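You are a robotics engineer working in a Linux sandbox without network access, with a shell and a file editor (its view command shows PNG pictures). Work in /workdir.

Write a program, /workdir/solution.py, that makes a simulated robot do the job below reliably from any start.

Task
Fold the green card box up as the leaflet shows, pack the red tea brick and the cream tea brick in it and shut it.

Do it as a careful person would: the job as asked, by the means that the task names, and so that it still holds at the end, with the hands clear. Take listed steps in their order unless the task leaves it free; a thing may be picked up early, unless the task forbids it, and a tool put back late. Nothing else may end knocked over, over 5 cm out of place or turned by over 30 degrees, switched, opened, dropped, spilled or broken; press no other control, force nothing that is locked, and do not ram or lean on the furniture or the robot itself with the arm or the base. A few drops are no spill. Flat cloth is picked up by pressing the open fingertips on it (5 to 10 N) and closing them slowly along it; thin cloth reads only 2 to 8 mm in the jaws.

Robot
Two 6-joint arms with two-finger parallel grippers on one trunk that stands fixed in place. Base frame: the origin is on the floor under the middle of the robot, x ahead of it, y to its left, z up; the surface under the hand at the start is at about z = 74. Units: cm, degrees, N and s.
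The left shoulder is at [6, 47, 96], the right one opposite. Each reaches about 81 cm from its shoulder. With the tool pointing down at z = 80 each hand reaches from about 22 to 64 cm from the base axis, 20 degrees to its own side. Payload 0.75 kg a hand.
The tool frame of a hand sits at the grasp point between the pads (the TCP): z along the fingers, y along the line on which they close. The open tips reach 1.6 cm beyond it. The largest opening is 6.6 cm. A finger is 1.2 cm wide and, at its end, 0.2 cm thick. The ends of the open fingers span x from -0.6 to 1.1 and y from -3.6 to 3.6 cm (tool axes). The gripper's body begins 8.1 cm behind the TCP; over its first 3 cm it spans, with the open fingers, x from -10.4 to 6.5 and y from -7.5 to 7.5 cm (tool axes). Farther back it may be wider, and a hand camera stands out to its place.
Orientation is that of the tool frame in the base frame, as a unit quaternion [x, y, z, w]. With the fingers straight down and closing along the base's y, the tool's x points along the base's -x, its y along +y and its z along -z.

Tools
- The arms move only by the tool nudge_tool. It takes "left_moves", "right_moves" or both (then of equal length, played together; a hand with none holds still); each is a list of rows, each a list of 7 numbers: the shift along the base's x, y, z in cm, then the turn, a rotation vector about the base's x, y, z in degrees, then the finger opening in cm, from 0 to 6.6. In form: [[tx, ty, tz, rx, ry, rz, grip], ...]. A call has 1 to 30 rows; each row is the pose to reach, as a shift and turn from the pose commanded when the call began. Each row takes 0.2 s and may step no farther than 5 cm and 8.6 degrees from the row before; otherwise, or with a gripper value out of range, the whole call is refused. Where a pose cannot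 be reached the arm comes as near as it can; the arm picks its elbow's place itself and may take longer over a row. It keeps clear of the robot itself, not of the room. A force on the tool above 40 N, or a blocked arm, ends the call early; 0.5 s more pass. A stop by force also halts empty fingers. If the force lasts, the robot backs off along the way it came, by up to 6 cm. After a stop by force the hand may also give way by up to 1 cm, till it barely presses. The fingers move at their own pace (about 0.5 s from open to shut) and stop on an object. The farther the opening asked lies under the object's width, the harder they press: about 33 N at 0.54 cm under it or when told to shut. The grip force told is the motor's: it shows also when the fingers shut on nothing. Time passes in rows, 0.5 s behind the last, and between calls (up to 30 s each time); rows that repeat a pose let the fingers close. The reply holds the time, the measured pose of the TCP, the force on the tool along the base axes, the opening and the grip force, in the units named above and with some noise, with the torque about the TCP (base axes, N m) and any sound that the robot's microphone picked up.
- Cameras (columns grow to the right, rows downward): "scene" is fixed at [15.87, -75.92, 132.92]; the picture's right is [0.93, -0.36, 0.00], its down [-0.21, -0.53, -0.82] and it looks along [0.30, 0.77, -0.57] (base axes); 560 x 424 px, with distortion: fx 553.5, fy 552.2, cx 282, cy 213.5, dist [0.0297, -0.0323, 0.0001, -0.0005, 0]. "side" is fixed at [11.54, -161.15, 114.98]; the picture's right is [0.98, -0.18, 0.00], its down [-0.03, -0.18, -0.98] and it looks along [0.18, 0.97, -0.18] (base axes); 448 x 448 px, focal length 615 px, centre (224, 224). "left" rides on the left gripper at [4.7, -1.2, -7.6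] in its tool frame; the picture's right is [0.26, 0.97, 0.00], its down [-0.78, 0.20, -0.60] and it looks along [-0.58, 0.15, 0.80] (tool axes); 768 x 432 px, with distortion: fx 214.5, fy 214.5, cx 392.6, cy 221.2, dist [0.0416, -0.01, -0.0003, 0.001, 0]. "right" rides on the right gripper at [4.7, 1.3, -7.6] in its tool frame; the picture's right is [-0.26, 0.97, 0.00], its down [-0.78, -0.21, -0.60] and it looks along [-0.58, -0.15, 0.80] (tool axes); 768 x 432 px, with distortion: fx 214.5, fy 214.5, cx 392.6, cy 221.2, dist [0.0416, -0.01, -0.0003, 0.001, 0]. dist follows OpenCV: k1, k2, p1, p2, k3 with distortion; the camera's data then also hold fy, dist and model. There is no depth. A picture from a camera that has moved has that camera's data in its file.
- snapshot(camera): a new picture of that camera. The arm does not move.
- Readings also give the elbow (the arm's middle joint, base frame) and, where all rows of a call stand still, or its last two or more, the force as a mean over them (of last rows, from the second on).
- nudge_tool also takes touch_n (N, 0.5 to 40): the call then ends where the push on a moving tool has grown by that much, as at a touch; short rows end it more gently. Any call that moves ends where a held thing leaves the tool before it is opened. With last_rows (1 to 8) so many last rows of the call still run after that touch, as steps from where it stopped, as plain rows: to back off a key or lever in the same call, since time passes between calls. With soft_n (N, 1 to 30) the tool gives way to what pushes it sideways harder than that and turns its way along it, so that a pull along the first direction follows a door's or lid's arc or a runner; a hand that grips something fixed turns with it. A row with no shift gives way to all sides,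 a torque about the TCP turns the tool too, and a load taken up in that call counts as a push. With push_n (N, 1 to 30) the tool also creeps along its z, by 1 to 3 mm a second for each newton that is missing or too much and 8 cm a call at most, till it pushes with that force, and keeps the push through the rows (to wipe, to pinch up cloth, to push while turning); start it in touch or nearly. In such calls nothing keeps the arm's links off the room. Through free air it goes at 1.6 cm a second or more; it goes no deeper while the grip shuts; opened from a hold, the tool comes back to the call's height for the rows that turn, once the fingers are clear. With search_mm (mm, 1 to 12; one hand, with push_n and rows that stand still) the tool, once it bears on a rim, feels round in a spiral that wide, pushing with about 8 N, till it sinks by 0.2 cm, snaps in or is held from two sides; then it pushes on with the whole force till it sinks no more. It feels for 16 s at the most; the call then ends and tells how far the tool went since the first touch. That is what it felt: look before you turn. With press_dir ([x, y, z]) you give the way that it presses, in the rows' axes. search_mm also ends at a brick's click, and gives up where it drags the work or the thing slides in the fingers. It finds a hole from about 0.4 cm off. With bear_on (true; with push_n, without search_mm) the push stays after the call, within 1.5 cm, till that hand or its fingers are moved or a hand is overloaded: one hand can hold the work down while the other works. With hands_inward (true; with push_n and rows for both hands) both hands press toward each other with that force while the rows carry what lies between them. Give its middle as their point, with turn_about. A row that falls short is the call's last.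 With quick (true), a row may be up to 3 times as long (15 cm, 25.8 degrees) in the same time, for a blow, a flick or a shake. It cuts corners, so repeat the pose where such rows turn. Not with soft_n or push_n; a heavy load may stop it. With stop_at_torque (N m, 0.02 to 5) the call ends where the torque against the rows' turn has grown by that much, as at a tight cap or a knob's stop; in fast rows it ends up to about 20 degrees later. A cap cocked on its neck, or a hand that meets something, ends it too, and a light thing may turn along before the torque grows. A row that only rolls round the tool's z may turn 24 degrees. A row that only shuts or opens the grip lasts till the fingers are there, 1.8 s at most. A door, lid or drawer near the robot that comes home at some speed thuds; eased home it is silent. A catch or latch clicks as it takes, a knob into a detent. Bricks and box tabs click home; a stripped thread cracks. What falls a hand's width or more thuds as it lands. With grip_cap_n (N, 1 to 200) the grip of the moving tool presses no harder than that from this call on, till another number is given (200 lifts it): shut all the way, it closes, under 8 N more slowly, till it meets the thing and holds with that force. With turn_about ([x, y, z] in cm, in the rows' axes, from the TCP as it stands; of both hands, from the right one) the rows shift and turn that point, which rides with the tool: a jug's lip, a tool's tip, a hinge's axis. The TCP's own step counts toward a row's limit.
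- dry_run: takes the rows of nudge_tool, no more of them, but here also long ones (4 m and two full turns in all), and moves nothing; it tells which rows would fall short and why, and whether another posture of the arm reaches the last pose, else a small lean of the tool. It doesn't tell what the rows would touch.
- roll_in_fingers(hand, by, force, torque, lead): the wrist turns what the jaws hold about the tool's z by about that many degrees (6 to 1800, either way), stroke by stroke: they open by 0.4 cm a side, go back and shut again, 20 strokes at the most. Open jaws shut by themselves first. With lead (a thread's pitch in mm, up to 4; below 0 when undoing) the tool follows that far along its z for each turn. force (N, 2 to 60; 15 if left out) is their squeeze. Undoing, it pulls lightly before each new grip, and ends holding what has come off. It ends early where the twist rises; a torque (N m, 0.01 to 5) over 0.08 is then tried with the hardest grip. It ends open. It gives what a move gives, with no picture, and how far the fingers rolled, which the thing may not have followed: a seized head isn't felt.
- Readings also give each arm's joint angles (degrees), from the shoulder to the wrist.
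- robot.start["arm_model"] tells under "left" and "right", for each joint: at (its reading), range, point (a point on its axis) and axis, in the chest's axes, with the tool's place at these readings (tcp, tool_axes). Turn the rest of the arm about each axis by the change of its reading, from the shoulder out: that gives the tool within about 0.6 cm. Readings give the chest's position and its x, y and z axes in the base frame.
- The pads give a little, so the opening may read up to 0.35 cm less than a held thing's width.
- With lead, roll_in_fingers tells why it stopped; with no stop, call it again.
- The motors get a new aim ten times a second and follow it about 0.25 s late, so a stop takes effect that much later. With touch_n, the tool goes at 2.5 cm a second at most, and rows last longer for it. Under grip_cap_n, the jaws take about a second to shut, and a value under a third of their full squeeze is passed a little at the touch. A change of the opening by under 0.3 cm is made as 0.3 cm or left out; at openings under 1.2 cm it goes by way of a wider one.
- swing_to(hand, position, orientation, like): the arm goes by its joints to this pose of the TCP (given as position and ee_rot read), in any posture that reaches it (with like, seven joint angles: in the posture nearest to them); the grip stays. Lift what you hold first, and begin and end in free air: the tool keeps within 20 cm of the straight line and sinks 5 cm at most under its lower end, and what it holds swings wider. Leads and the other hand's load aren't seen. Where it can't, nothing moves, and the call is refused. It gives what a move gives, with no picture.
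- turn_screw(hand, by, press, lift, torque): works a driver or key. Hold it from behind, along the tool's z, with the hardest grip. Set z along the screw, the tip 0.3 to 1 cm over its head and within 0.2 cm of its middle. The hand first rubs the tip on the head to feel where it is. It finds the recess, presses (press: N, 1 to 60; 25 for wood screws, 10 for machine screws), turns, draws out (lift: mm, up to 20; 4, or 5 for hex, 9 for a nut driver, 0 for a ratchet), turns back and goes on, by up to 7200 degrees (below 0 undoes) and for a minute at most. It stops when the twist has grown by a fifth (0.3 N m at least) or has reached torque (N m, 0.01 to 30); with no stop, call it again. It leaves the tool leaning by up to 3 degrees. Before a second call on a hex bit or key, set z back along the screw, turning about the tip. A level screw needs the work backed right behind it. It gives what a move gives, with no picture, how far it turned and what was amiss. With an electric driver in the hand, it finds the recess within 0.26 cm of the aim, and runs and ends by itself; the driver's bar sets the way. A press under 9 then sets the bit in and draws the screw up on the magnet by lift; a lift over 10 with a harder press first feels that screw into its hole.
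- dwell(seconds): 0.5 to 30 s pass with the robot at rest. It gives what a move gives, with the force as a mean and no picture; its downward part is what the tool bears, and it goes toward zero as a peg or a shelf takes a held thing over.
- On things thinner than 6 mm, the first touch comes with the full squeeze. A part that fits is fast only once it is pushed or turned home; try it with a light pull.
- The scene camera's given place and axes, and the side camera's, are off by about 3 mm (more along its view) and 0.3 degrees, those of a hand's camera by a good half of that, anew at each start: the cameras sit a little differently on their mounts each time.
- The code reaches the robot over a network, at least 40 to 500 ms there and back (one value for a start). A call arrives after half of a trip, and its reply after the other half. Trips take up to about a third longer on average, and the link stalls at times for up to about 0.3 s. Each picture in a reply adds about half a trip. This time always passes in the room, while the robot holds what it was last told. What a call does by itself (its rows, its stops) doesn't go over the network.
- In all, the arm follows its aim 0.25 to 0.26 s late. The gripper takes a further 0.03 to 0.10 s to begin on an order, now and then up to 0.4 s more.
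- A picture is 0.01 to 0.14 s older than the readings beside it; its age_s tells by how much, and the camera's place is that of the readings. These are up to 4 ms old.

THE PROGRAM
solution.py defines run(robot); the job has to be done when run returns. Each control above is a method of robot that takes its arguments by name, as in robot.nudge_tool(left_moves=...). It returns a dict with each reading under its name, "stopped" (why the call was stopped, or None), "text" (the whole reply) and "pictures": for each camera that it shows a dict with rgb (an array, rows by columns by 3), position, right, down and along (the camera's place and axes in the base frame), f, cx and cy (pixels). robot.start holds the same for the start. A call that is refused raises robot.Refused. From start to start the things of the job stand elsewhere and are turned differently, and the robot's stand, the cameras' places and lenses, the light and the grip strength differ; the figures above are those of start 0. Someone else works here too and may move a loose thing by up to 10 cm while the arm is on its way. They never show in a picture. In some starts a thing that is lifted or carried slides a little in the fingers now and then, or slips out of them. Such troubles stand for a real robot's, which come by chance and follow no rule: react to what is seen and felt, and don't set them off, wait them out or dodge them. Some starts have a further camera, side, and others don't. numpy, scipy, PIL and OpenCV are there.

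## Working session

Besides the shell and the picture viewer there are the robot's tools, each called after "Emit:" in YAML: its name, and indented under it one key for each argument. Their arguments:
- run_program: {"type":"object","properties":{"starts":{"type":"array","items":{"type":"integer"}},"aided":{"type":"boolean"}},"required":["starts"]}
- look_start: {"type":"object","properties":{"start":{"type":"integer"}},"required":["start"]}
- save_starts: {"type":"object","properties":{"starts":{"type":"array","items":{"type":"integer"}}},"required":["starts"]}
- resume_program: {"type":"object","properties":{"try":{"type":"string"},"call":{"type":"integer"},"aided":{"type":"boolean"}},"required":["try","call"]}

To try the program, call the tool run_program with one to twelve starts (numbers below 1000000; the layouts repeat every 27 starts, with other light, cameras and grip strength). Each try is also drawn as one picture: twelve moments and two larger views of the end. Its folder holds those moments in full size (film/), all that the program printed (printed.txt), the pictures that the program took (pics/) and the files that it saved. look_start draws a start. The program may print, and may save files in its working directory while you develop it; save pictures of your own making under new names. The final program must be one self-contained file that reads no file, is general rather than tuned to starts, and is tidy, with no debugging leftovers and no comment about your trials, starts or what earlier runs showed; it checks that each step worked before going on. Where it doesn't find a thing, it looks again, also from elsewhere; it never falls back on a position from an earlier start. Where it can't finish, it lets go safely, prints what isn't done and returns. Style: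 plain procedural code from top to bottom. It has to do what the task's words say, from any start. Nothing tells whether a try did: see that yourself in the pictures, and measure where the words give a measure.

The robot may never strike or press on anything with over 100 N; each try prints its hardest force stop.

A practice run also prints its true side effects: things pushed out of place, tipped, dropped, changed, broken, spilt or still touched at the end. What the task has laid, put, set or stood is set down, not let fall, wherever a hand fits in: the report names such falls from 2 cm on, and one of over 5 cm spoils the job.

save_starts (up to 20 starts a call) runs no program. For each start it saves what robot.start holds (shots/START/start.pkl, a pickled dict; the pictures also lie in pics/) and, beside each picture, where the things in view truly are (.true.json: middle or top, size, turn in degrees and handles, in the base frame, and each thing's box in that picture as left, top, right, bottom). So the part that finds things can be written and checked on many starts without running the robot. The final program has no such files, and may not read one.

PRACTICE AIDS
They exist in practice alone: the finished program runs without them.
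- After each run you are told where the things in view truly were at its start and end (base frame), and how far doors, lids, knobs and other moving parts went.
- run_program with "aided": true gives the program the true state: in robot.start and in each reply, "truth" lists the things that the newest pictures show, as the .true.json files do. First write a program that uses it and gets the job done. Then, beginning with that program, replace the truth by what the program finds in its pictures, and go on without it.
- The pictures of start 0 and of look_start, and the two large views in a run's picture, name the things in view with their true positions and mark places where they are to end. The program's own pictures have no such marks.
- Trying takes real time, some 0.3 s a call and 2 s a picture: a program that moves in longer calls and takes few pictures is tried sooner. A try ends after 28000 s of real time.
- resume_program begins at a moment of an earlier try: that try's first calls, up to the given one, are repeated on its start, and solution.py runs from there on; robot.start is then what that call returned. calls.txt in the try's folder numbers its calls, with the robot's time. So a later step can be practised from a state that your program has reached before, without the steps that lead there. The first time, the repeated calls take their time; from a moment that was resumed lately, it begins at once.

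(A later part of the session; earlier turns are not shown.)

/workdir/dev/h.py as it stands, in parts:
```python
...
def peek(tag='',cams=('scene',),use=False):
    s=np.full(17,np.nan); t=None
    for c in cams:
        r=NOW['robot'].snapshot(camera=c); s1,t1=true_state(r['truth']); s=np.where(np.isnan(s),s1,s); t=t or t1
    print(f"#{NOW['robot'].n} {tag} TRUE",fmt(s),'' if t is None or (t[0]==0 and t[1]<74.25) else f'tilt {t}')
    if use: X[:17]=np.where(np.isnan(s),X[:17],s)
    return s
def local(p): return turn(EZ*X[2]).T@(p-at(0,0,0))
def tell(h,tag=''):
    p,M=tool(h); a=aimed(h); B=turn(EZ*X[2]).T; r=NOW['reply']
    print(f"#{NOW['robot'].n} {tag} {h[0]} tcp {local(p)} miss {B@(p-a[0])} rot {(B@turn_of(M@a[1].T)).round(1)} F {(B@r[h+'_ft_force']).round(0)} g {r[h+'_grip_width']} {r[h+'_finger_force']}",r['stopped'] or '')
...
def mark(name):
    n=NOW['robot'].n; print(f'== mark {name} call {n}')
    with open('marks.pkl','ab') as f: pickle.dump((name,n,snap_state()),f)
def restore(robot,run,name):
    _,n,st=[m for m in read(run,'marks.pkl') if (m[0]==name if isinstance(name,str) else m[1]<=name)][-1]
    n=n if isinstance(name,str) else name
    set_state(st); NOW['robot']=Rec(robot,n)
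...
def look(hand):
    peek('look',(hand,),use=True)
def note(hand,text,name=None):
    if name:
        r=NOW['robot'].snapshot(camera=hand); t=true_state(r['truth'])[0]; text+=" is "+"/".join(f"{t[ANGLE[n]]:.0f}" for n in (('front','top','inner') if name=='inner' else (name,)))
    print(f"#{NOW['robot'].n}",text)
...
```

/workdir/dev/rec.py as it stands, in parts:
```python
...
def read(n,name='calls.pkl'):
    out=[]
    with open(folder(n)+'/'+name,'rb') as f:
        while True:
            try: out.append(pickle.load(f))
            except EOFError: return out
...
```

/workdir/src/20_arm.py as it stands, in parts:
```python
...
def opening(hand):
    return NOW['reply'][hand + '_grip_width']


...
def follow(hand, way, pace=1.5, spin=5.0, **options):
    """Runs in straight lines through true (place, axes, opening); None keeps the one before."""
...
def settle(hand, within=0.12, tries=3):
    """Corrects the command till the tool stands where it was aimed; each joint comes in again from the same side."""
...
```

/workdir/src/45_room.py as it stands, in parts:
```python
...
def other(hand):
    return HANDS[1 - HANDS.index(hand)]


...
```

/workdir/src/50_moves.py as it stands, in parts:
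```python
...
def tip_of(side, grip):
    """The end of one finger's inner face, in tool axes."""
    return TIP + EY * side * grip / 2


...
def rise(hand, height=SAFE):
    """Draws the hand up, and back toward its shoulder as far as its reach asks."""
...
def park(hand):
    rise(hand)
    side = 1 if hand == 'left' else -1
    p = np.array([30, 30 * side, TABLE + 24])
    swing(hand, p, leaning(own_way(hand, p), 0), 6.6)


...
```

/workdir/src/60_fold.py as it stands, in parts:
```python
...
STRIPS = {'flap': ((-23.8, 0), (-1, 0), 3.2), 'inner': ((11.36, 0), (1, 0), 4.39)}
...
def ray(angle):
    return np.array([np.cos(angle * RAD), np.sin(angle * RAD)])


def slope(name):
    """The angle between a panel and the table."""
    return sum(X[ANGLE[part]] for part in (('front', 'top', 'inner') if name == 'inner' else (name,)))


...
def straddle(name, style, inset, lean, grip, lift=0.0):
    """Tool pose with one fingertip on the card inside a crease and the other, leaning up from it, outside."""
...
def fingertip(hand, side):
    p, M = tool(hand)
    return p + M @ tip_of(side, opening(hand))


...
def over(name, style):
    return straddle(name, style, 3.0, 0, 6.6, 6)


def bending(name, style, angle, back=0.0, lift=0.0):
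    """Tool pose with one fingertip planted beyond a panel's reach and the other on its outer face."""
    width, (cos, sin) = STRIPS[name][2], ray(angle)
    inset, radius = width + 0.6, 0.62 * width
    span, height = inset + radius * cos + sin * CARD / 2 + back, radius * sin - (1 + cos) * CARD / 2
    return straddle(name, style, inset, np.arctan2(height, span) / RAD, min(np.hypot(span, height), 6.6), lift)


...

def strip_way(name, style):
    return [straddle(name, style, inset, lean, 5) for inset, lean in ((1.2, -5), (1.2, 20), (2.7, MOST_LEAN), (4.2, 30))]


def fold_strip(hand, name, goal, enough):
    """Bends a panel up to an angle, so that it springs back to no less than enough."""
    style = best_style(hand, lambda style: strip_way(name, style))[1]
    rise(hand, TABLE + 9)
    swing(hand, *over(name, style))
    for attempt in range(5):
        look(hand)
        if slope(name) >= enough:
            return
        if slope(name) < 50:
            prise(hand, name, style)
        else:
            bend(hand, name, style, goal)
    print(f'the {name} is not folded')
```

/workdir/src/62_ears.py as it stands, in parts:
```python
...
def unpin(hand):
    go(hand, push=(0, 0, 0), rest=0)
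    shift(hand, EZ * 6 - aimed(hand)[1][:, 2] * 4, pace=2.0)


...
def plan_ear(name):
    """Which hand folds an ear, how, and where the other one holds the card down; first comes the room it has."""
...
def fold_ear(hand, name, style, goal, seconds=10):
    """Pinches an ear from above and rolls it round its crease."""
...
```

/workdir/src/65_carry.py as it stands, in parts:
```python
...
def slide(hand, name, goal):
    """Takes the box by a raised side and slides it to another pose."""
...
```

View /workdir/start0/pics/000_scene.png

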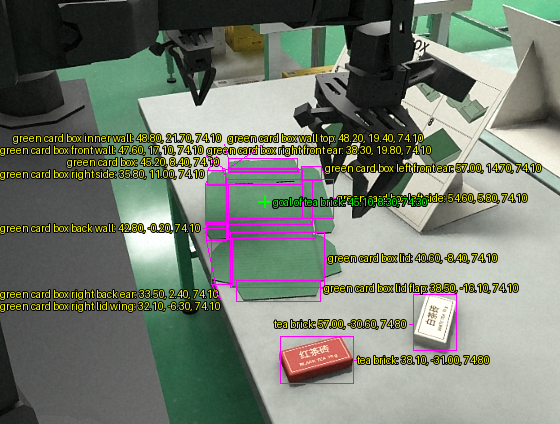

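```bash
cd /workdir; for r in 036 044 045 054 058; do echo "--- $r"; cat runs/${r}_start20/solution.py; done; echo; for r in 045 052 054 056 057; do echo "--- $r"; cut -c1-200 runs/${r}_start20/printed.txt | tail -42; done | cut -c1-170 | head -150
```

```text
--- 036
import sys; sys.path.insert(0,'/workdir/dev')
from h import *
def run(robot):
    restore(robot,35,'ears'); look('left')
    slide('left','side-',np.array([42,11,-55.])); look('left')
    h='right'
    S=[(f,12) for f in (30,70,90)]+[(90,c) for c in (35,55,90)]
    way=lambda s:[on_edge(s,a) for a in (0,45)]+[rolling(s,*a) for a in S]
    spare,style=best_style(h,way); sp,pose=plan_pin('left',[(-3,0),(-9,0),(-14,0)],way(style)); print(spare,style,sp,local(pose[0]))
    pin('left',pose,16); tell('left','pin')
    p,M,g=on_edge(style,0,0.7); swing(h,p+EZ*6,M,g); look(h); mark('before')
    p,M,g=on_edge(style,0,0.7); go(h,p+EZ*0.8); settle(h)
    ARM[h]['spot']=tip_of(style[0],g)
    go(h,p,push=-EZ*3); tell(h,'down'); print(local(fingertip(h,style[0])))
    go(h,*on_edge(style,0),push=toward(-9,0,-1.5)); tell(h,'in'); print(local(fingertip(h,style[0])))
    for a in (5,10,20,30,45):
        c,s=ray(a)
        go(h,*on_edge(style,a),push=toward(-8*c-2.5*s,0,-8*s+2.5*c),pace=0.6); tell(h,f'up {a}'); print('   ',local(fingertip(h,style[0])),end=' '); peek('',(h,))
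    mark('lifted')
    go(h,push=(0,0,0)); shift(h,toward(3,0,3)); look(h); tell('left'); mark('released')
--- 044
import sys; sys.path.insert(0,'/workdir/dev')
from h import *
def run(robot):
    restore(robot,36,245); h='right'; style=(-1,32)
    look('left')
    way=[behind_wall(style,a) for a in (9,50,88)]+[rolling(style,70),on_edge(style,62,-1.2),on_inner_wall(style,(0,3,82),0)]
    sp,pose=plan_pin('left',[(-1.5,4),(-3,4)],way); print(sp)
    pin('left',pose,18); mark('pinned')
    lift_front(h,style); look(h); mark('lifted')
    if X[ANGLE['front']]<15: return
    hem(h,style); look(h); mark('hemmed')
    raise_front(h,style); tell(h,'over'); peek('',(h,)); mark('up')
    follow(h,[compass(style,4.6,7.6)],pace=0.4); tell(h,'over'); peek('',(h,))
    last=45
    for a,F in ((70,(-2,-6)),(90,(-1,-8)),(115,(0,-8)),(140,(0,-7)),(160,(0,-5)),(180,(0,-4))):
        follow(h,[rolling(style,b) for b in np.linspace(last,a,4)[1:]],push=toward(F[0],0,F[1]),pace=0.4); last=a
        tell(h,f'{a}'); print('   ',local(fingertip(h,-style[0])),heard(),end=' '); peek('',(h,))
        if a==90: unpin('left'); shift('left',toward(-8,0,3)); mark('free')
    mark('rolled')
    go(h,grip=0,push=(0,0,-3),rest=3); tell(h,'squeeze'); print(heard()); peek('',(h,))
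    go(h,grip=4);  peek('open',(h,'left','scene'),use=True); mark('front')
--- 045
import sys; sys.path.insert(0,'/workdir/dev')
from h import *
def run(robot):
    restore(robot,44,'lifted'); hand=h='right'; style=(-1,32)
    unpin('left'); sp,pose=plan_pin('left',[(-9,2)],[on_inner_wall(style,a,0) for a in ((45,58,11),(0,46,72))]); pin('left',pose,18)
    last = np.array([X[ANGLE[name]] for name in WALL])
    go(hand, *on_inner_wall(style, last, 2.0, 3.5))
    settle(hand, 0.2)
    go(hand, *on_inner_wall(style, last, 2.0))
    go(hand, grip=0); mark('pinched')
    ARM[hand]['spot'] = TIP + EZ * 2
    for a,F,d in (((55,8,7),8,65),((55,14,12),15,52),((52,30,11),15,50),((40,58,11),12,45),((20,55,30),12,80),((0,48,68),14,110)):
        c,s=ray(d)
        follow(hand, [on_inner_wall(style, b, 0) for b in np.linspace(last, a, 6)[1:]], push=toward(-c*F,0,-s*F), spin=6, rest=1); last=a
        tell(h,f'{a}'); peek('',(h,))
    back=np.array([8,28,36])
    follow(hand, [on_inner_wall(style, angles, 0) for angles in np.linspace(last, back, 7)[1:]], push=(0, 0, 0), spin=7)
    go(hand, grip=2.4)
    go(hand, *on_inner_wall(style, back, 2.4, 4)); look(h); mark('hemmed')
--- 054
import sys; sys.path.insert(0,'/workdir/dev')
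from h import *
def run(robot):
    restore(robot,52,309); hand=h='right'; style=(-1,32)
    roll(h,style); mark('rolled')
    latch(h,style)
    go(h,grip=3.5); go(h,*clamping(style,3.5,0,8));  peek('open',(h,'scene'),use=True); mark('front')
--- 058
import sys; sys.path.insert(0,'/workdir/dev')
from h import *
def run(robot):
    restore(robot,57,505); st=(-1,32)
    hold_front('right',st); raise_back('left',1); let_go_front('right',st); park('left'); look('right'); mark('back')
    for k,b in enumerate(((40.4,-22.4,-54),(54.5,-25.3,-113))):
        spare,b,style=plan_carry('right',np.array(b),bed(k)); print(spare,b,style)
        carry('right',b,bed(k),style); look('right')
    mark('packed')
    M=across(toward(1,0,0),0,st); pin('right',(at(9,-1,0.3)-M@TIP,M,0),6)
    shut('left',-1); park('left'); peek('end',('scene','side'))

--- 045
== mark pinched call 273
#274 (55, 8, 7) r tcp [11.81 -0.81  6.96] miss [ 0.88 -0.18 -0.82] rot [-0.7  0.2 -0.6] F [4. 3. 4.] g 0.2 33.3 
#275  TRUE (42.07,11.04,-54.4) front=42 top=14 inner=14 s+=72 fe+=72 be+=78 fe-=79 be-=78 
#276 (55, 14, 12) r tcp [10.42 -0.83  7.69] miss [ 0.29 -0.2  -0.31] rot [-0.6  0.  -0.2] F [10. -4. 11.] g 0.2 32.9 
#277  TRUE (42.07,11.04,-54.4) front=53 top=15 inner=14 s+=72 fe+=74 be+=78 fe-=79 be-=78 
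#278 (52, 30, 11) r tcp [ 9.22 -0.82  7.96] miss [-0.11 -0.2  -0.  ] rot [-0.2  0.4  0.1] F [ 9. -3. 14.] g 0.2 33.2 
#279  TRUE (42.04,11.04,-54.5) front=58 top=23 inner=13 s+=72 fe+=77 be+=78 s-=78 fe-=80 be-=78 
#280 (40, 58, 11) r tcp [ 8.36 -0.83  7.41] miss [-0.32 -0.21  0.25] rot [0.  0.4 0.6] F [ 9. -3. 11.] g 0.2 32.9 
#281  TRUE (42.04,11.04,-54.5) front=50 top=49 inner=12 s+=72 fe+=72 be+=78 s-=78 fe-=79 be-=78 
#282 (20, 55, 30) r tcp [10.13 -1.05  4.93] miss [ 0.19 -0.43 -1.06] rot [-1.2  0.1 -0.3] F [-0. 10.  3.] g 0.2 33.3 
#283  TRUE (41.92,10.96,-55.2) front=7 top=87 inner=11 s+=72 fe+=72 be+=78 s-=78 fe-=79 be-=78 
#284 (0, 48, 68) r tcp [ 9.39 -1.09  4.14] miss [-0.36 -0.47 -0.03] rot [-0.5  0.5 -0.2] F [-2. -9. 17.] g 0.2 33.3 
#285  TRUE (41.90,10.92,-55.5) top=103 inner=13 s+=72 fe+=72 be+=78 s-=78 fe-=79 be-=78 
#289 look TRUE (41.95,10.93,-55.0) front=10 top=54 inner=3 s+=72 fe+=72 be+=78 fe-=79 be-=78 
== mark hemmed call 289
--- 052
#279 (52, 30, 11) TRUE (42.02,11.02,-54.8) front=56 top=24 inner=14 s+=72 fe+=76 be+=78 s-=79 fe-=80 be-=78 
#281 (40, 58, 11) TRUE (42.02,11.02,-54.8) front=49 top=51 inner=10 s+=72 fe+=72 be+=78 s-=78 fe-=79 be-=78 
#283 (10, 88, 11) TRUE (42.02,11.04,-54.6) front=20 top=84 inner=8 s+=72 fe+=72 be+=78 s-=78 fe-=79 be-=78 
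#285 (3, 52, 5) TRUE (42.01,10.98,-54.8) top=52 inner=7 s+=72 fe+=72 be+=78 fe-=79 be-=78 
#287 (0, 56, 14) TRUE (42.01,10.98,-54.8) top=52 inner=14 s+=72 fe+=72 be+=78 fe-=79 be-=78 
#289 (0, 58, 36) TRUE (42.09,10.95,-54.6) top=67 inner=20 s+=72 fe+=72 be+=78 fe-=79 be-=78 
#291 (0, 60, 60) TRUE (42.10,10.92,-54.4) top=65 inner=52 s+=72 fe+=72 be+=78 s-=78 fe-=79 be-=78 
#293 (8, 46, 25) TRUE (42.09,10.87,-54.6) front=7 top=48 inner=25 s+=72 fe+=72 be+=78 fe-=79 be-=78 
#296 look TRUE (42.09,10.87,-54.6) front=9 top=45 inner=25 s+=72 fe+=72 be+=78 fe-=79 be-=78 
== mark hemmed call 296
#307 87 r tcp [ 5.35 -0.44  6.42] miss [ 0.17  0.19 -0.04] rot [-0.1 -0.  -0.6] F [ 6. -6.  1.] g 6.59 0.0 
#308  TRUE (42.04,10.88,-54.9) front=84 top=41 inner=24 s+=72 fe+=94 be+=78 s-=77 fe-=88 be-=78 
== mark up call 309
#311 95 r tcp [ 6.3  -0.84  5.9 ] miss [-0.17 -0.22  0.06] rot [-0.8  0.1 -0.3] F [  4. -12.  15.] g 2.69 1.8 
    [ 4.41 -0.22  4.91] [] #312  TRUE (41.84,10.98,-56.0) front=92 top=37 inner=48 s+=77 fe+=104 be+=78 s-=78 fe-=99 be-=78 
#316 115 r tcp [ 5.77 -0.56  6.  ] miss [-0.15  0.06  0.46] rot [ 0.5  0.1 -0.7] F [ 3. -8. 16.] g 2.65 0.2 
    [4.3  0.09 4.48] [] #317  TRUE (42.06,11.24,-56.2) front=92 top=50 inner=44 s+=82 fe+=106 be+=78 s-=82 fe-=100 be-=78 
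#318 135 r tcp [ 5.45 -0.12  5.98] miss [-0.3   0.5   1.42] rot [ 1.6  0.3 -0.9] F [ 1. -5. 16.] g 2.61 0.1 
    [4.15 0.57 4.34] [] #319  TRUE (42.36,11.60,-55.9) front=92 top=53 inner=45 s+=84 fe+=107 be+=78 s-=83 fe-=100 be-=78 
#320 150 r tcp [5.33 0.07 5.82] miss [-0.58  0.7   1.95] rot [ 2.3  0.5 -0.7] F [ 0. -4. 15.] g 2.38 2.4 
    [4.13 0.77 4.2 ] [] #321  TRUE (42.50,11.78,-55.5) front=91 top=55 inner=47 s+=85 fe+=106 be+=78 s-=84 fe-=100 be-=78 
#322 172 r tcp [5.67 0.19 5.75] miss [-0.71  0.81  2.38] rot [ 2.7  0.3 -0.2] F [-1. -1. 13.] g 1.52 7.1 
    [4.91 0.89 4.12] [] #323  TRUE (42.50,11.88,-55.5) front=91 top=67 inner=46 s+=86 fe+=95 be+=78 s-=86 fe-=96 be-=78 
== mark rolled call 323
#326 rock -8 r tcp [6.22 0.32 5.91] miss [-0.59  0.94  2.4 ] rot [ 2.6  0.4 -0.5] F [-2.  3. 21.] g 0.0 24.1 
[]#327  TRUE (42.48,12.06,-55.2) front=86 top=92 inner=24 s+=89 fe+=89 be+=78 s-=89 fe-=89 be-=78 
#328 rock 12 r tcp [5.64 0.32 5.86] miss [-0.6   0.94  2.37] rot [ 3.3  0.8 -0.3] F [ 2. -2. 23.] g 0.0 24.0 
[]#329  TRUE (42.48,12.06,-55.2) front=86 top=94 inner=23 s+=89 fe+=89 be+=78 s-=89 fe-=89 be-=78 
#333 rock -8 r tcp [6.42 0.45 5.95] miss [-0.4   1.08  2.44] rot [ 2.8  0.4 -0.3] F [-2.  4. 22.] g 0.0 25.9 
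[]#334  TRUE (42.48,12.18,-55.3) front=83 top=90 inner=21 s+=89 fe+=89 be+=78 s-=89 fe-=89 be-=78 
#335 rock 12 r tcp [5.99 0.42 5.91] miss [-0.25  1.05  2.42] rot [ 3.5  0.4 -0.6] F [ 2. -3. 21.] g 0.0 26.0 
[]#336  TRUE (42.48,12.16,-55.2) front=82 top=92 inner=19 s+=90 fe+=89 be+=78 s-=90 fe-=89 be-=78 tilt (1, 74.3)
#340 rock -8 r tcp [ 8.25 -1.3   1.59] miss [ 1.44 -0.67 -1.92] rot [-2.5 -1.6 -1.8] F [ 1. -1.  6.] g 0.0 26.0 
[]#341  TRUE (40.88,14.90,-63.5) front=49 top=53 inner=20 s+=80 fe+=79 be+=77 s-=82 fe-=80 be-=78 
#342 rock 12 r tcp [ 7.69 -1.28  1.58] miss [ 1.45 -0.65 -1.91] rot [-1.8 -0.8 -2.4] F [ 5. -7.  8.] g 0.0 25.5 
[]#343  TRUE (40.38,15.18,-62.8) front=43 top=69 inner=30 s+=80 fe+=76 be+=77 s-=82 fe-=79 be-=78 
#347 rock -8 r tcp [ 6.81 -1.66  1.59] miss [-0.   -1.04 -1.92] rot [-2.3 -1.1 -0.4] F [-1.  6.  4.] g 0.0 26.1 
[]#348  TRUE (40.02,15.90,-63.5) front=44 top=53 inner=26 s+=80 fe+=76 be+=77 s-=82 fe-=79 be-=78 
#349 rock 12 r tcp [ 6.31 -1.7   1.55] miss [ 0.08 -1.08 -1.94] rot [-1.7 -0.7 -1.3] F [ 3. -8.  8.] g 0.0 25.4 
[]#350  TRUE (39.80,16.40,-63.4) front=39 top=65 inner=28 s+=80 fe+=73 be+=77 s-=82 fe-=79 be-=78 
#355 open TRUE (39.72,16.80,-63.5) front=40 top=53 inner=26 s+=79 fe+=74 be+=77 s-=81 fe-=79 be-=78 
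== mark front call 355
--- 054
#311 95 r tcp [ 5.88 -0.7   5.32] miss [-0.16 -0.07  0.06] rot [-0.1  0.3 -0.5] F [ 1. -3.  9.] g 4.25 1.9 
    [ 3.23 -0.05  4.86] [] #312  TRUE (41.92,10.92,-55.3) front=92 top=34 inner=54 s+=78 fe+=103 be+=78 s-=78 fe-=98 be-=78 
#316 115 r tcp [ 5.66 -0.49  4.89] miss [-0.31  0.13  0.53] rot [ 0.2  0.3 -0.6] F [ 3. -8. 16.] g 4.02 2.8 
    [3.17 0.16 4.14] [] #317  TRUE (42.04,11.14,-55.1) front=92 top=43 inner=58 s+=82 fe+=104 be+=78 s-=81 fe-=98 be-=78 
#318 130 r tcp [ 5.95 -1.29  2.55] miss [-0.05 -0.66 -1.28] rot [-1.8 -0.7 -0.2] F [ 2. -6.  4.] g 3.43 0.0 
    [ 3.83 -0.69  1.43] [] #319  TRUE (41.84,10.84,-56.2) front=87 top=83 inner=59 s+=88 fe+=89 be+=78 s-=88 fe-=89 be-=78 
#320 150 r tcp [ 6.47 -1.01  2.44] miss [ 0.29 -0.38 -0.99] rot [-1.1 -0.6 -0.8] F [ 2. -5.  2.] g 2.57 2.3 
    [ 4.94 -0.39  1.  ] [] #321  TRUE (42.24,10.70,-55.9) front=88 top=87 inner=67 s+=89 fe+=89 be+=78 s-=89 fe-=89 be-=78 
#323 172 r tcp [ 6.85 -0.88  2.47] miss [ 0.26 -0.26 -0.81] rot [-1.1 -0.6 -1. ] F [ 2. -6.  2.] g 1.4 0.1 
    [ 6.01 -0.27  0.87] [] #324  TRUE (42.30,10.84,-55.6) front=89 top=71 inner=104 s+=89 fe+=90 be+=78 s-=89 fe-=90 be-=78 
== mark rolled call 324
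#327 rock -8 r tcp [ 6.82 -1.12  2.41] miss [ 0.01 -0.49 -1.1 ] rot [-1.3 -0.6  0.3] F [-1.  5.  8.] g 0.86 21.1 
[]#328  TRUE (41.76,10.90,-53.7) front=90 top=73 inner=108 s+=88 fe+=90 be+=77 s-=88 fe-=90 be-=78 tilt (7, 75.0)
#329 rock 12 r tcp [ 6.43 -1.12  2.29] miss [ 0.19 -0.5  -1.2 ] rot [-1.3  1.3 -1.6] F [ 2. -7. 12.] g 1.09 29.6 
[]#330  TRUE (41.72,10.90,-53.8) front=91 top=79 inner=102 s+=88 fe+=90 be+=77 s-=88 fe-=90 be-=78 
#334 rock -8 r tcp [ 7.05 -0.92  2.68] miss [ 0.24 -0.3  -0.83] rot [-1.1 -0.6  0.2] F [-2.  5. 10.] g 0.82 33.1 
[]#335  TRUE (42.02,10.86,-53.8) front=90 top=72 inner=108 s+=88 fe+=90 be+=77 s-=88 fe-=90 be-=78 tilt (7, 75.0)
#336 rock 12 r tcp [ 6.61 -0.94  2.56] miss [ 0.37 -0.31 -0.93] rot [-1.   1.6 -1.6] F [ 3. -3. 12.] g 1.05 32.7 
[]#337  TRUE (42.02,10.90,-54.1) front=91 top=78 inner=103 s+=88 fe+=90 be+=77 s-=88 fe-=90 be-=78 
#341 rock -8 r tcp [ 7.06 -1.14  2.58] miss [ 0.24 -0.51 -0.92] rot [-1.2 -0.7  0.3] F [-1.  3. 10.] g 0.82 33.2 
[]#342  TRUE (41.84,10.70,-53.7) front=90 top=72 inner=108 s+=88 fe+=90 be+=77 s-=88 fe-=90 be-=78 tilt (7, 75.0)
#343 rock 12 r tcp [ 6.58 -1.03  2.46] miss [ 0.35 -0.4  -1.03] rot [-1.1  1.4 -1.7] F [ 4. -7. 13.] g 1.09 32.6 
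[]#344  TRUE (41.84,10.84,-53.4) front=91 top=78 inner=103 s+=88 fe+=90 be+=77 s-=88 fe-=90 be-=78 
#348 rock -8 r tcp [ 7.09 -1.02  2.72] miss [ 0.28 -0.4  -0.79] rot [-1.  -0.4  0.2] F [-2.  4. 10.] g 0.82 33.2 
[]#349  TRUE (41.92,10.78,-53.4) front=90 top=71 inner=109 s+=88 fe+=90 be+=77 s-=88 fe-=90 be-=78 tilt (7, 75.0)
#350 rock 12 r tcp [ 6.57 -1.03  2.6 ] miss [ 0.34 -0.4  -0.89] rot [-1.1  1.3 -1.4] F [ 3. -5. 12.] g 1.09 33.0 
[]#351  TRUE (41.90,10.84,-53.6) front=91 top=77 inner=103 s+=88 fe+=90 be+=77 s-=88 fe-=90 be-=78 
#356 open TRUE (41.90,11.20,-52.8) front=52 top=47 inner=65 s+=81 fe+=80 be+=77 s-=82 fe-=80 be-=78 
== mark front call 356
--- 056
#326 sq 16 r tcp [ 6.96 -0.56  4.09] miss [ 0.29  0.06 -0.24] rot [-0.5 -0.  -0.5] F [ 0. -1.  0.] g 0.86 17.5 
[]#327  TRUE (42.28,10.88,-55.6) front=90 top=71 inner=109 s+=88 be+=78 s-=88 be-=78 tilt (2, 74.4)
#329 stroke r tcp [ 6.53 -0.45  3.73] miss [0.46 0.17 0.68] rot [ 0.3  0.6 -1.3] F [  6. -10.  24.] g 1.33 19.0 
['heard: click, click']#330  TRUE (42.10,10.88,-54.4) front=91 top=80 inner=101 s+=88 be+=78 s-=88 fe-=90 be-=78 
#335 open TRUE (42.12,11.24,-53.5) front=89 top=78 inner=101 s+=88 be+=78 s-=88 be-=78 
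== mark front call 335
--- 057
#346 look TRUE (45.04,9.00,-61.9) front=89 top=78 inner=101 s+=88 be+=78 s-=88 fe-=90 be-=78 
== mark slid call 346
#349 look TRUE (45.04,9.00,-62.0) top=78 inner=101 s+=88 fe+=90 be+=78 s-=88 be-=78 
#364 prise wing+ rest 0 a 1.2 lean -2.7 span 4.56 got (4.52, np.float64(-0.24))->2.03 f 0.1 is 0
#368 look TRUE (45.24,9.00,-62.0) top=78 inner=101 s+=88 fe+=90 be+=78 s-=88 be-=78 
#381 prise wing+ rest 0 a 1.2 lean -2.9 span 4.57 got (4.56, np.float64(-0.25))->1.83 f 0.0 is 2
#385 look TRUE (45.30,9.04,-61.4) top=78 inner=101 s+=88 fe+=90 be+=78 w+=2 s-=88 be-=78 
#397 prise wing+ rest 2 a 1.3 lean -2.9 span 4.65 got (4.8, np.float64(-0.24))->3.12 f 2.2 is 48
#401 look TRUE (45.20,8.71,-59.5) top=78 inner=101 s+=88 fe+=90 be+=78 w+=26 s-=88 be-=78 
#410 prise wing+ rest 26 a 2.8 lean -1.4 span 5.80 got (5.62, np.float64(-0.15))->2.03 f 0.2 is 138
#414 look TRUE (45.20,8.64,-59.7) top=78 inner=101 s+=88 fe+=90 be+=78 w+=70 s-=88 be-=78 
#421 bend wing+ rest 70 g 2.3 f 0.1 tips [-18.54   3.56   0.35] [-18.53   5.73   1.11] want 160 is 149
the wing+ is not folded
== mark wing+ call 425
#428 look TRUE (44.97,8.42,-58.9) top=78 inner=101 s+=88 be+=78 w+=89 s-=88 fe-=90 be-=78 
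#440 prise wing- rest 0 a 1.2 lean -3.2 span 4.56 got (4.37, np.float64(-0.26))->1.99 f 0.1 is 19
#444 look TRUE (45.07,8.47,-58.9) top=78 inner=101 s+=88 be+=77 w+=89 s-=88 fe-=90 be-=78 w-=19 
#451 prise wing- rest 19 a 2.4 lean -1.4 span 5.54 got (5.38, np.float64(-0.14))->2.38 f 0.8 is 123
#455 look TRUE (45.21,8.47,-59.2) top=78 inner=101 s+=88 be+=77 w+=89 s-=88 fe-=90 be-=78 w-=62 
#460 bend wing- rest 62 g 2.15 f 2.6 tips [-18.68  -3.97   0.32] [-18.68  -6.     1.04] want 160 is 147
#465 look TRUE (45.50,8.44,-59.7) top=78 inner=101 s+=88 be+=77 w+=89 s-=88 fe-=90 be-=78 w-=88 
== mark wing- call 465
#468 look TRUE (45.50,8.44,-59.6) front=89 top=78 inner=101 s+=88 be+=77 w+=89 s-=88 be-=78 w-=88 
#480 prise flap rest 0 a 1.2 lean -3.4 span 4.41 got (4.1, np.float64(-0.24))->3.31 f 7.8 is 49
#484 look TRUE (46.10,7.44,-59.6) front=89 top=78 inner=101 flap=25 s+=88 be+=77 w+=89 s-=88 be-=78 w-=88 
#491 prise flap rest 25 a 2.8 lean -1.4 span 5.65 got (5.23, np.float64(-0.13))->1.72 f 2.7 is 132
#495 look TRUE (46.32,7.24,-59.8) front=89 top=78 inner=101 flap=68 s+=88 be+=77 w+=89 s-=88 be-=78 w-=88 
#500 bend flap rest 68 g 1.99 f 0.1 tips [-20.63  -0.17   0.31] [-22.61  -0.17   0.52] want 175 is 169
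#505 look TRUE (46.44,7.06,-59.9) front=89 top=78 inner=101 flap=101 s+=88 be+=77 w+=89 s-=88 be-=78 w-=88 
== mark flap call 505
```

```bash
cd /workdir; python - <<'E'
import re
s=open('src/60_fold.py').read()
s=s.replace("""    for attempt in range(5):
        look(hand)
        if slope(name) >= enough:
            return
        if slope(name) < 50:""","""    for attempt in range(9):
        look(hand)
        if slope(name) >= enough or attempt == 8:
            return
        if slope(name) < 50:""").replace("""    print(f'the {name} is not folded')""","")
open('src/60_fold.py','w').write(s)
E
cat > solution.py <<'E'
import sys; sys.path.insert(0,'/workdir/dev')
from h import *
def run(robot):
    restore(robot,30,23); h='left'; look(h)
    fold_strip(h,'side-',156,80); mark('side-'); rise(h)
    slide(h,'side-',np.array([38,16,-50.])); look(h)
    fold_strip(h,'side+',156,80); mark('side+'); rise(h)
    slide('left','side-',np.array([40,13,-50.])); look('left')
    for name,sec in (('front ear+',10),('back ear+',10),('back ear-',30),('front ear-',20)):
        spare,hand,style,pose=plan_ear(name); print(name,round(spare,1),hand,style)
        if name in ('front ear+','back ear+','front ear-'):
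            if name!='front ear+': unpin('right')
            park(hand); pin(other(hand),pose,16); tell(other(hand),'pin')
        fold_ear(hand,name,style,147,sec)
        peek('after',(hand,'scene'),use=True)
        mark(name)
    unpin('left'); park('right'); peek('end',('left','scene'),use=True); mark('ears')
E
```

```text
(no output)
```

Emit:
resume_program:
  try: "runs/030_start20"
  call: 23
  aided: true

```text
start 20: the program crashed; ended at 460 s after 211 calls; force stops 0; side effects: none; picture: runs/060_start20/film.png
truly, at the start (base frame, cm): green card box middle [40.9, 8.6, 74.1], turned 14.0 degrees; tea brick middle [40.4, -22.4, 74.8], turned -54.0 degrees; green card box inside top [40.9, 8.8, 74.3], turned 14.0 degrees; tea brick middle [54.5, -25.3, 74.8], turned -113.0 degrees; green card box inner wall middle [44.2, -4.7, 74.1], turned to 0.0 degrees (shut 90.0, open 0.0); green card box left side middle [31.5, 6.4, 74.1], turned to 0.0 degrees (shut 90.0, open 0.0); green card box left front ear middle [33.7, -2.5, 74.1], turned to -0.0 degrees (shut 90.0, open 0.0); green card box wall top middle [43.6, -2.4, 74.1], turned to -0.0 degrees (shut 90.0, open 0.0); green card box left back ear middle [29.4, 15.0, 74.1], turned to 0.0 degrees (shut 90.0, open 0.0); green card box front wall middle [43.1, -0.1, 74.1], turned to -0.0 degrees (shut 90.0, open 0.0); green card box back wall middle [38.8, 17.4, 74.1], turned to -0.0 degrees (shut 90.0, open 0.0); green card box left lid wing middle [28.3, 23.8, 74.1], turned to 0.0 degrees (shut 90.0, open 0.0); green card box right front ear middle [52.5, 2.1, 74.1], turned to -0.0 degrees (shut 90.0, open 0.0); green card box lid middle [36.8, 25.6, 74.1], turned to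 0.0 degrees (shut 90.0, open 0.0); green card box right side middle [50.4, 10.9, 74.1], turned to 0.0 degrees (shut 90.0, open 0.0); green card box right back ear middle [48.3, 19.6, 74.1], turned to 0.0 degrees (shut 90.0, open 0.0)
truly, at the end (base frame, cm): green card box middle [40.0, 12.8, 74.2], turned 40.0 degrees; tea brick middle [40.4, -22.4, 74.8], turned -54.0 degrees; green card box inside top [39.9, 13.0, 74.3], turned 40.0 degrees; tea brick middle [54.5, -25.3, 74.8], turned -113.0 degrees; green card box left side middle [33.2, 7.1, 75.8], turned to 52.7 degrees (shut 90.0, open 0.0); green card box left front ear middle [39.0, 0.1, 75.8], turned to 0.0 degrees (shut 90.0, open 0.0); green card box left back ear middle [27.5, 14.0, 75.8], turned to 0.0 degrees (shut 90.0, open 0.0); green card box front wall middle [45.7, 5.9, 74.2], turned to 0.2 degrees (shut 90.0, open 0.0); green card box back wall middle [34.2, 19.7, 74.2], turned to -0.1 degrees (shut 90.0, open 0.0); green card box wall top middle [47.3, 4.1, 74.2], turned to -0.0 degrees (shut 90.0, open 0.0); green card box inner wall middle [48.8, 2.3, 74.2], turned to -0.0 degrees (shut 90.0, open 0.0); green card box left lid wing middle [21.9, 20.8, 74.2], turned to 0.3 degrees (shut 90.0, open 0.0); green card box right side middle [46.8, 18.5, 75.8], turned to 52.0 degrees (shut 90.0, open 0.0); green card box lid middle [28.8, 26.2, 74.2], turned to 0.0 degrees (shut 90.0, open 0.0); green card box right front ear middle [52.7, 11.5, 75.8], turned to 0.1 degrees (shut 90.0, open 0.0); green card box right back ear middle [41.1, 25.4, 75.8], turned to 0.1 degrees (shut 90.0, open 0.0)
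truly, parts that move: green card box inner wall turns from 90 (shut) to 0 (open) degrees: 0 at the start, 0 to 0 on the way, -0 at the end; green card box left side turns from 90 (shut) to 0 (open) degrees: 0 at the start, 0 to 124.6 on the way, 52.7 at the end; green card box left front ear turns from 90 (shut) to 0 (open) degrees: -0 at the start, -0 to -0 on the way, 0 at the end; green card box wall top turns from 90 (shut) to 0 (open) degrees: -0 at the start, -0 to -0 on the way, -0 at the end; green card box left back ear turns from 90 (shut) to 0 (open) degrees: 0 at the start, 0 to 0 on the way, 0 at the end; green card box front wall turns from 90 (shut) to 0 (open) degrees: -0 at the start, -0 to 0.4 on the way, 0.2 at the end; green card box back wall turns from 90 (shut) to 0 (open) degrees: -0 at the start, -0.3 to 0.1 on the way, -0.1 at the end; green card box left lid wing turns from 90 (shut) to 0 (open) degrees: 0 at the start, 0 to 0.4 on the way, 0.3 at the end
k TRUE (40.78,12.70,-76.9) s-=61 
#85 bend side- rest 61 g 2.81 f 0.1 tips [-0.02 -3.52  0.35] [-0.04 -6.09  1.48] want 156 is 48
#90 look TRUE (41.72,13.02,-75.3) s-=48 
#97 prise side- rest 48 a 3.0 lean -1.4 span 5.80 got (4.99, np.float64(-0.17))->2.57 f 0.1 is 125
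#101 look TRUE (42.02,13.02,-75.3) s-=68 
#106 bend side- rest 68 g 2.57 f 0.0 tips [-0.13 -3.29  0.36] [-0.13 -5.65  1.37] want 156 is 52
#111 look TRUE (43.90,13.60,-74.9) s-=52 
#118 bend side- rest 52 g 2.81 f 0.1 tips [-0.16 -3.25  0.37] [-0.16 -5.83  1.5 ] want 156 is 52
#123 look TRUE (44.14,13.52,-74.6) s-=52 
== mark side- call 123
#132 look TRUE (37.94,15.90,-50.0) s-=52 
#135 look TRUE (37.94,15.90,-50.0) s-=52 
#147 prise side+ rest 0 a 1.2 lean -3.3 span 5.36 got (5.15, np.float64(-0.27))->2.57 f 0.1 is 14
#151 look TRUE (37.80,15.62,-49.3) s+=14 s-=52 
#158 prise side+ rest 14 a 1.8 lean -1.4 span 5.80 got (5.69, np.float64(-0.11))->3.98 f 6.4 is 58
#162 look TRUE (36.86,14.80,-48.9) s+=32 s-=52 
#171 prise side+ rest 32 a 2.3 lean -1.4 span 5.80 got (5.54, np.float64(-0.14))->2.57 f 0.0 is 116
#175 look TRUE (36.76,14.60,-48.9) s+=60 s-=52 
#180 bend side+ rest 60 g 2.57 f 0.1 tips [-0.2   3.46  0.39] [-0.2   5.83  1.4 ] want 156 is 46
#185 look TRUE (36.80,14.56,-49.2) s+=46 s-=52 
#191 prise side+ rest 46 a 2.9 lean -1.4 span 5.80 got (4.8, np.float64(-0.15))->2.69 f 0.0 is 122
#195 look TRUE (36.68,14.40,-49.0) s+=66 s-=52 
#200 bend side+ rest 66 g 2.77 f 0.0 tips [-0.2   3.3   0.37] [-0.19  5.85  1.46] want 156 is 52
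#205 look TRUE (36.70,14.32,-49.3) s+=52 s-=52 
#210 bend side+ rest 52 g 2.61 f 0.1 tips [-0.2   3.48  0.35] [-0.21  5.89  1.37] want 156 is 52
#215 look TRUE (36.66,14.38,-48.8) s+=52 s-=52 
#220 bend side+ rest 52 g 2.65 f 0.0 tips [-0.3   3.36  0.37] [-0.3  5.8  1.4] want 156 is 52
#225 look TRUE (36.74,14.32,-48.8) s+=52 s-=52 
== mark side+ call 225
#233 look TRUE (39.98,12.80,-50.2) s+=52 s-=53 
front ear+ -8.1 right (1, 0)
Traceback (most recent call last):
  File "solution.py", line 13, in run
    park(hand); pin(other(hand),pose,16); tell(other(hand),'pin')
                ~~~^^^^^^^^^^^^^^^^^^^^^
  File "/workdir/src/62_ears.py", line 24, in pin
    p, M, grip = pose
    ^^^^^^^^^^
TypeError: cannot unpack non-iterable NoneType object
```

```bash
cd /workdir; grep -n "def bend" -A32 dev/old_60_fold.py; cut -c1-200 runs/034_start20/printed.txt | head -40; python dev/show.py 60 left 85 -s 1 -c 1
```

```text
84:def bend(hand, name, flip, goal):
85-    """Pinches a raised panel by its faces and turns it about its crease."""
86-    width, rest = STRIPS[name][2], X[ANGLE[name]]
87-    start = max(rest, 38)
88-    radius = max(1.1, 1.2 / np.tan(rest * RAD) + 0.3)
89-    goal = goal if radius < 1.4 else min(goal, 125)
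90-    follow(hand, [astride(name, flip, start, width + 2.5, 2.0), astride(name, flip, rest, width + 0.5, 2.0)], pace=2.0, spin=7)
91-    settle(hand, 0.2)
92-    go(hand, *astride(name, flip, start, radius, 2.0))
93-    go(hand, grip=0)
94-    ARM[hand]['spot'] = TIP + EZ * radius
95-    caught=opening(hand)
96-    follow(hand, [astride(name, flip, angle, radius, 0) for angle in np.linspace(start, goal, 18)], push=-EZ * 7, spin=7, rest=15)
97-    note(hand, f'bend {name} rest {rest:.0f} r {radius:.1f} got {caught}->{opening(hand)} F {NOW["reply"][hand+"_ft_force"]} want {goal}', name)
98-    back = 0.6 * goal - 3
99-    follow(hand, [astride(name, flip, angle, radius, 0) for angle in np.linspace(goal, back, 9)], push=(0, 0, 0), spin=8, rest=0)
100-    go(hand, grip=2.4)
101-    follow(hand, [astride(name, flip, back, width + 1, 2.4), straddle(name, flip, 3.0, 0, 6.6, 6)], pace=2.0, spin=7)
102-
103-
104-def fold_strip(hand, name, goal, enough):
105-    """Bends a panel up to an angle, so that it springs back to no less than enough."""
106-    flip = best_flip(hand, lambda flip: [astride(name, flip, angle, 1.5, 0) for angle in (40, 65, 90, 115, 140)])
107-    swing(hand, *straddle(name, flip, 3.0, 0, 6.6, 6))
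108-    for attempt in range(6):
109-        look(hand)
110-        if X[ANGLE[name]] >= enough:
111-            return
112-        if X[ANGLE[name]] < 33:
113-            prise(hand, name, flip)
114-        else:
115-            bend(hand, name, flip, goal)
116-    raise GiveUp(f'the {name} is not folded')
#24 look TRUE (39.12,12.74,-76.7)  
#26 look TRUE (39.12,12.74,-76.7)  
#38 prise side- rest 0 a 1.2 lean -3.3 span 5.35 got (5.07, np.float64(-0.28))->3.04 f 0.0 is 19
#42 look TRUE (39.76,12.80,-76.3) s-=19 
#51 prise side- rest 19 a 1.9 lean -1.4 span 5.80 got (5.46, np.float64(-0.14))->3.71 f 7.2 is 66
#55 look TRUE (40.88,12.96,-76.7) s-=37 
#56 !! ended early: None ["row 6 (row 6: the arm would meet the robot's body; short by 0.5 cm and 5.0 degrees)"]
#57 !! ended early: None ["row 1 (row 1: the arm would meet the robot's body; short by 1.7 cm and 5.0 degrees)"]
#59 !! ended early: None ["row 1 (row 1: the arm would meet the robot's body; short by 2.2 cm and 6.0 degrees)"]
#60 bend side- rest 37 r 1.9 got 0.0->0.0 F [1.3, -0.9, 1.9] want 125 is 37
#64 look TRUE (40.14,12.72,-77.9) s-=28 
#73 prise side- rest 28 a 2.1 lean -1.4 span 5.80 got (5.58, np.float64(-0.15))->2.81 f 0.5 is 109
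#77 look TRUE (40.60,12.68,-77.7) s-=55 
#85 bend side- rest 55 r 1.1 got 0.2->0.2 F [-3.6, 1.2, 10.7] want 143 is 141
#89 look TRUE (40.72,12.72,-77.9) s-=81 
== mark side- call 89
#97 look TRUE (38.34,15.90,-50.0) s-=81 
#99 look TRUE (38.34,15.90,-50.0) s-=81 
#111 prise side+ rest 0 a 1.2 lean -2.4 span 5.36 got (5.19, np.float64(-0.22))->2.65 f 0.1 is 1
#115 look TRUE (38.30,15.70,-49.2) s-=81 
#128 prise side+ rest 1 a 1.3 lean -2.4 span 5.41 got (5.26, np.float64(-0.24))->3.94 f 2.0 is 45
#132 look TRUE (37.76,15.18,-48.8) s+=22 s-=81 
#139 prise side+ rest 22 a 1.9 lean -1.4 span 5.80 got (5.66, np.float64(-0.15))->2.57 f 0.0 is 113
#143 look TRUE (37.66,14.96,-48.6) s+=58 s-=81 
#150 bend side+ rest 58 r 1.1 got 0.2->0.2 F [-1.3, 3.4, 11.6] want 141 is 140
#154 look TRUE (37.74,15.04,-47.8) s+=80 s-=81 
== mark side+ call 154
#163 look TRUE (41.96,14.08,-61.8) s+=80 s-=80 
#165 look TRUE (41.96,14.08,-61.8) s+=80 s-=80 
#170 !! ended early: None ["row 1 (row 1: the arm would meet the robot's body; short by 0.4 cm and 0.0 degrees)"]
#171 !! ended early: None ["row 1 (row 1: the arm would meet the robot's body; short by 1.4 cm and 2.0 degrees)"]
#175 !! ended early: None ["row 1 (row 1: the arm would meet the robot's body; short by 0.9 cm and 1.0 degrees)"]
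#176 !! ended early: stopped in row 2 (left hand): the force on the tool passed its limit at 56 N (the readings are from after the stop); the commanded pose is now the measured one []
#178 prise wing- rest 0 a 1.2 lean -4.2 span 4.56 got (4.41, np.float64(-0.33))->1.83 f 0.0 is 1
#182 look TRUE (42.10,14.02,-62.4) s+=80 s-=80 
#193 prise wing- rest 1 a 1.3 lean -5.2 span 4.62 got (4.13, np.float64(-0.35))->2.92 f 12.7 is 48
#197 look TRUE (43.08,14.00,-63.5) s+=80 s-=80 w-=24 
#203 prise wing- rest 24 a 2.7 lean -1.4 span 5.77 got (5.46, np.float64(-0.13))->2.22 f 1.2 is 131
#207 look TRUE (43.26,14.00,-63.7) s+=80 s-=80 w-=70 
#213 bend wing- rest 70 r 1.1 got 0.2->0.2 F [-10.4, 1.7, 19.4] want 145 is 143
[85]
```

```bash
cd /workdir; cut -c1-200 runs/060_start20/printed.txt | head -14; python - <<'E'
s=open('src/60_fold.py').read()
a=s.index('def bending'); b=s.index('def strip_way')
s=s[:a]+'''def bending(name, style, inset, angle):
    """Tool pose with one fingertip planted inside a crease and the other on the panel's outer face."""
    radius, (cos, sin) = 0.62 * min(STRIPS[name][2], inset), ray(angle)
    span, height = inset + radius * cos + sin * CARD / 2, radius * sin - (1 + cos) * CARD / 2
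    return straddle(name, style, inset, np.arctan2(height, span) / RAD, min(np.hypot(span, height), 6.6))


def bend(hand, name, style, goal):
    """Turns a raised panel on about its crease, well past upright, since it springs back."""
    rest, width = slope(name), STRIPS[name][2]
    inset = min(width + 0.6, 5.9 - width * np.cos(rest * RAD))
    go(hand, *straddle(name, style, inset, 5, 6.6, 4), pace=2.0)
    settle(hand, 0.2)
    ARM[hand]['spot'] = tip_of(-style[0], 4)
    go(hand, *straddle(name, style, inset, 5, 6.6), push=-EZ * 3, rest=0)
    go(hand, push=-EZ * 14, rest=0)
    follow(hand, [bending(name, style, inset, angle) for angle in np.linspace(rest, goal, 14)], push=-EZ * 18, rest=3)
    note(hand, f'bend {name} rest {rest:.0f} g {opening(hand)} f {NOW["reply"][hand+"_finger_force"]} tips {local(fingertip(hand,-style[0]))} {local(fingertip(hand,style[0]))} want {goal}', name)
    NOW['robot'].dwell(seconds=10)
    follow(hand, [bending(name, style, inset, angle) for angle in np.linspace(goal, 0.6 * goal - 5, 6)[1:]]
           + [straddle(name, style, inset, 12, 6.6)], push=-EZ * 5, rest=0)
    go(hand, *straddle(name, style, inset, 12, 6.6, 0.5), push=(0, 0, 0), rest=0)
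    follow(hand, [straddle(name, style, inset, 12, 6.6, 4.5), over(name, style)], pace=2.0, spin=7)


'''+s[b:]
open('src/60_fold.py','w').write(s)
s=open('solution.py').read()
s=s.replace("restore(robot,30,23); h='left'; look(h)","restore(robot,60,77); h='left'").replace(",156,80",",150,80")
open('solution.py','w').write(s)
E
grep -n "" runs/060_start20/calls.txt | sed -n 70,84p | cut -c1-120
```

```text
#24 look TRUE (39.12,12.74,-76.7)  
#27 look TRUE (39.12,12.74,-76.7)  
#40 prise side- rest 0 a 1.2 lean -3.3 span 5.35 got (5.26, np.float64(-0.31))->2.61 f 0.1 is 24
#44 look TRUE (39.76,12.88,-76.9) s-=24 
#53 prise side- rest 24 a 2.0 lean -1.4 span 5.80 got (5.42, np.float64(-0.13))->3.35 f 0.2 is 106
#57 look TRUE (40.12,12.86,-76.7) s-=53 
#63 bend side- rest 53 g 2.5 f 0.1 tips [-0.05 -3.52  0.34] [-0.05 -5.81  1.35] want 156 is 40
#68 look TRUE (40.34,12.76,-76.9) s-=40 
#75 prise side- rest 40 a 2.6 lean -1.4 span 5.80 got (5.15, np.float64(-0.11))->2.65 f 0.1 is 116
#79 look TRUE (40.78,12.70,-76.9) s-=61 
#85 bend side- rest 61 g 2.81 f 0.1 tips [-0.02 -3.52  0.35] [-0.04 -6.09  1.48] want 156 is 48
#90 look TRUE (41.72,13.02,-75.3) s-=48 
#97 prise side- rest 48 a 3.0 lean -1.4 span 5.80 got (4.99, np.float64(-0.17))->2.57 f 0.1 is 125
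#101 look TRUE (42.02,13.02,-75.3) s-=68 
70:70 138.8 s nudge_tool
71:71 140.2 s nudge_tool
72:72 141.2 s nudge_tool
73:73 142.5 s nudge_tool
74:74 145.3 s nudge_tool
75:75 145.6 s snapshot
76:76 147.6 s nudge_tool
77:77 148.7 s nudge_tool
78:78 151.3 s nudge_tool
79:79 151.6 s snapshot
80:80 153.5 s nudge_tool
81:81 155.3 s nudge_tool
82:82 156.5 s nudge_tool
83:83 157.5 s nudge_tool
84:84 161.7 s nudge_tool
```

```bash
cd /workdir; sed -i 's/restore(robot,60,77)/restore(robot,60,56)/' solution.py; cat solution.py
```

```text
import sys; sys.path.insert(0,'/workdir/dev')
from h import *
def run(robot):
    restore(robot,60,56); h='left'
    fold_strip(h,'side-',150,80); mark('side-'); rise(h)
    slide(h,'side-',np.array([38,16,-50.])); look(h)
    fold_strip(h,'side+',150,80); mark('side+'); rise(h)
    slide('left','side-',np.array([40,13,-50.])); look('left')
    for name,sec in (('front ear+',10),('back ear+',10),('back ear-',30),('front ear-',20)):
        spare,hand,style,pose=plan_ear(name); print(name,round(spare,1),hand,style)
        if name in ('front ear+','back ear+','front ear-'):
            if name!='front ear+': unpin('right')
            park(hand); pin(other(hand),pose,16); tell(other(hand),'pin')
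        fold_ear(hand,name,style,147,sec)
        peek('after',(hand,'scene'),use=True)
        mark(name)
    unpin('left'); park('right'); peek('end',('left','scene'),use=True); mark('ears')
```

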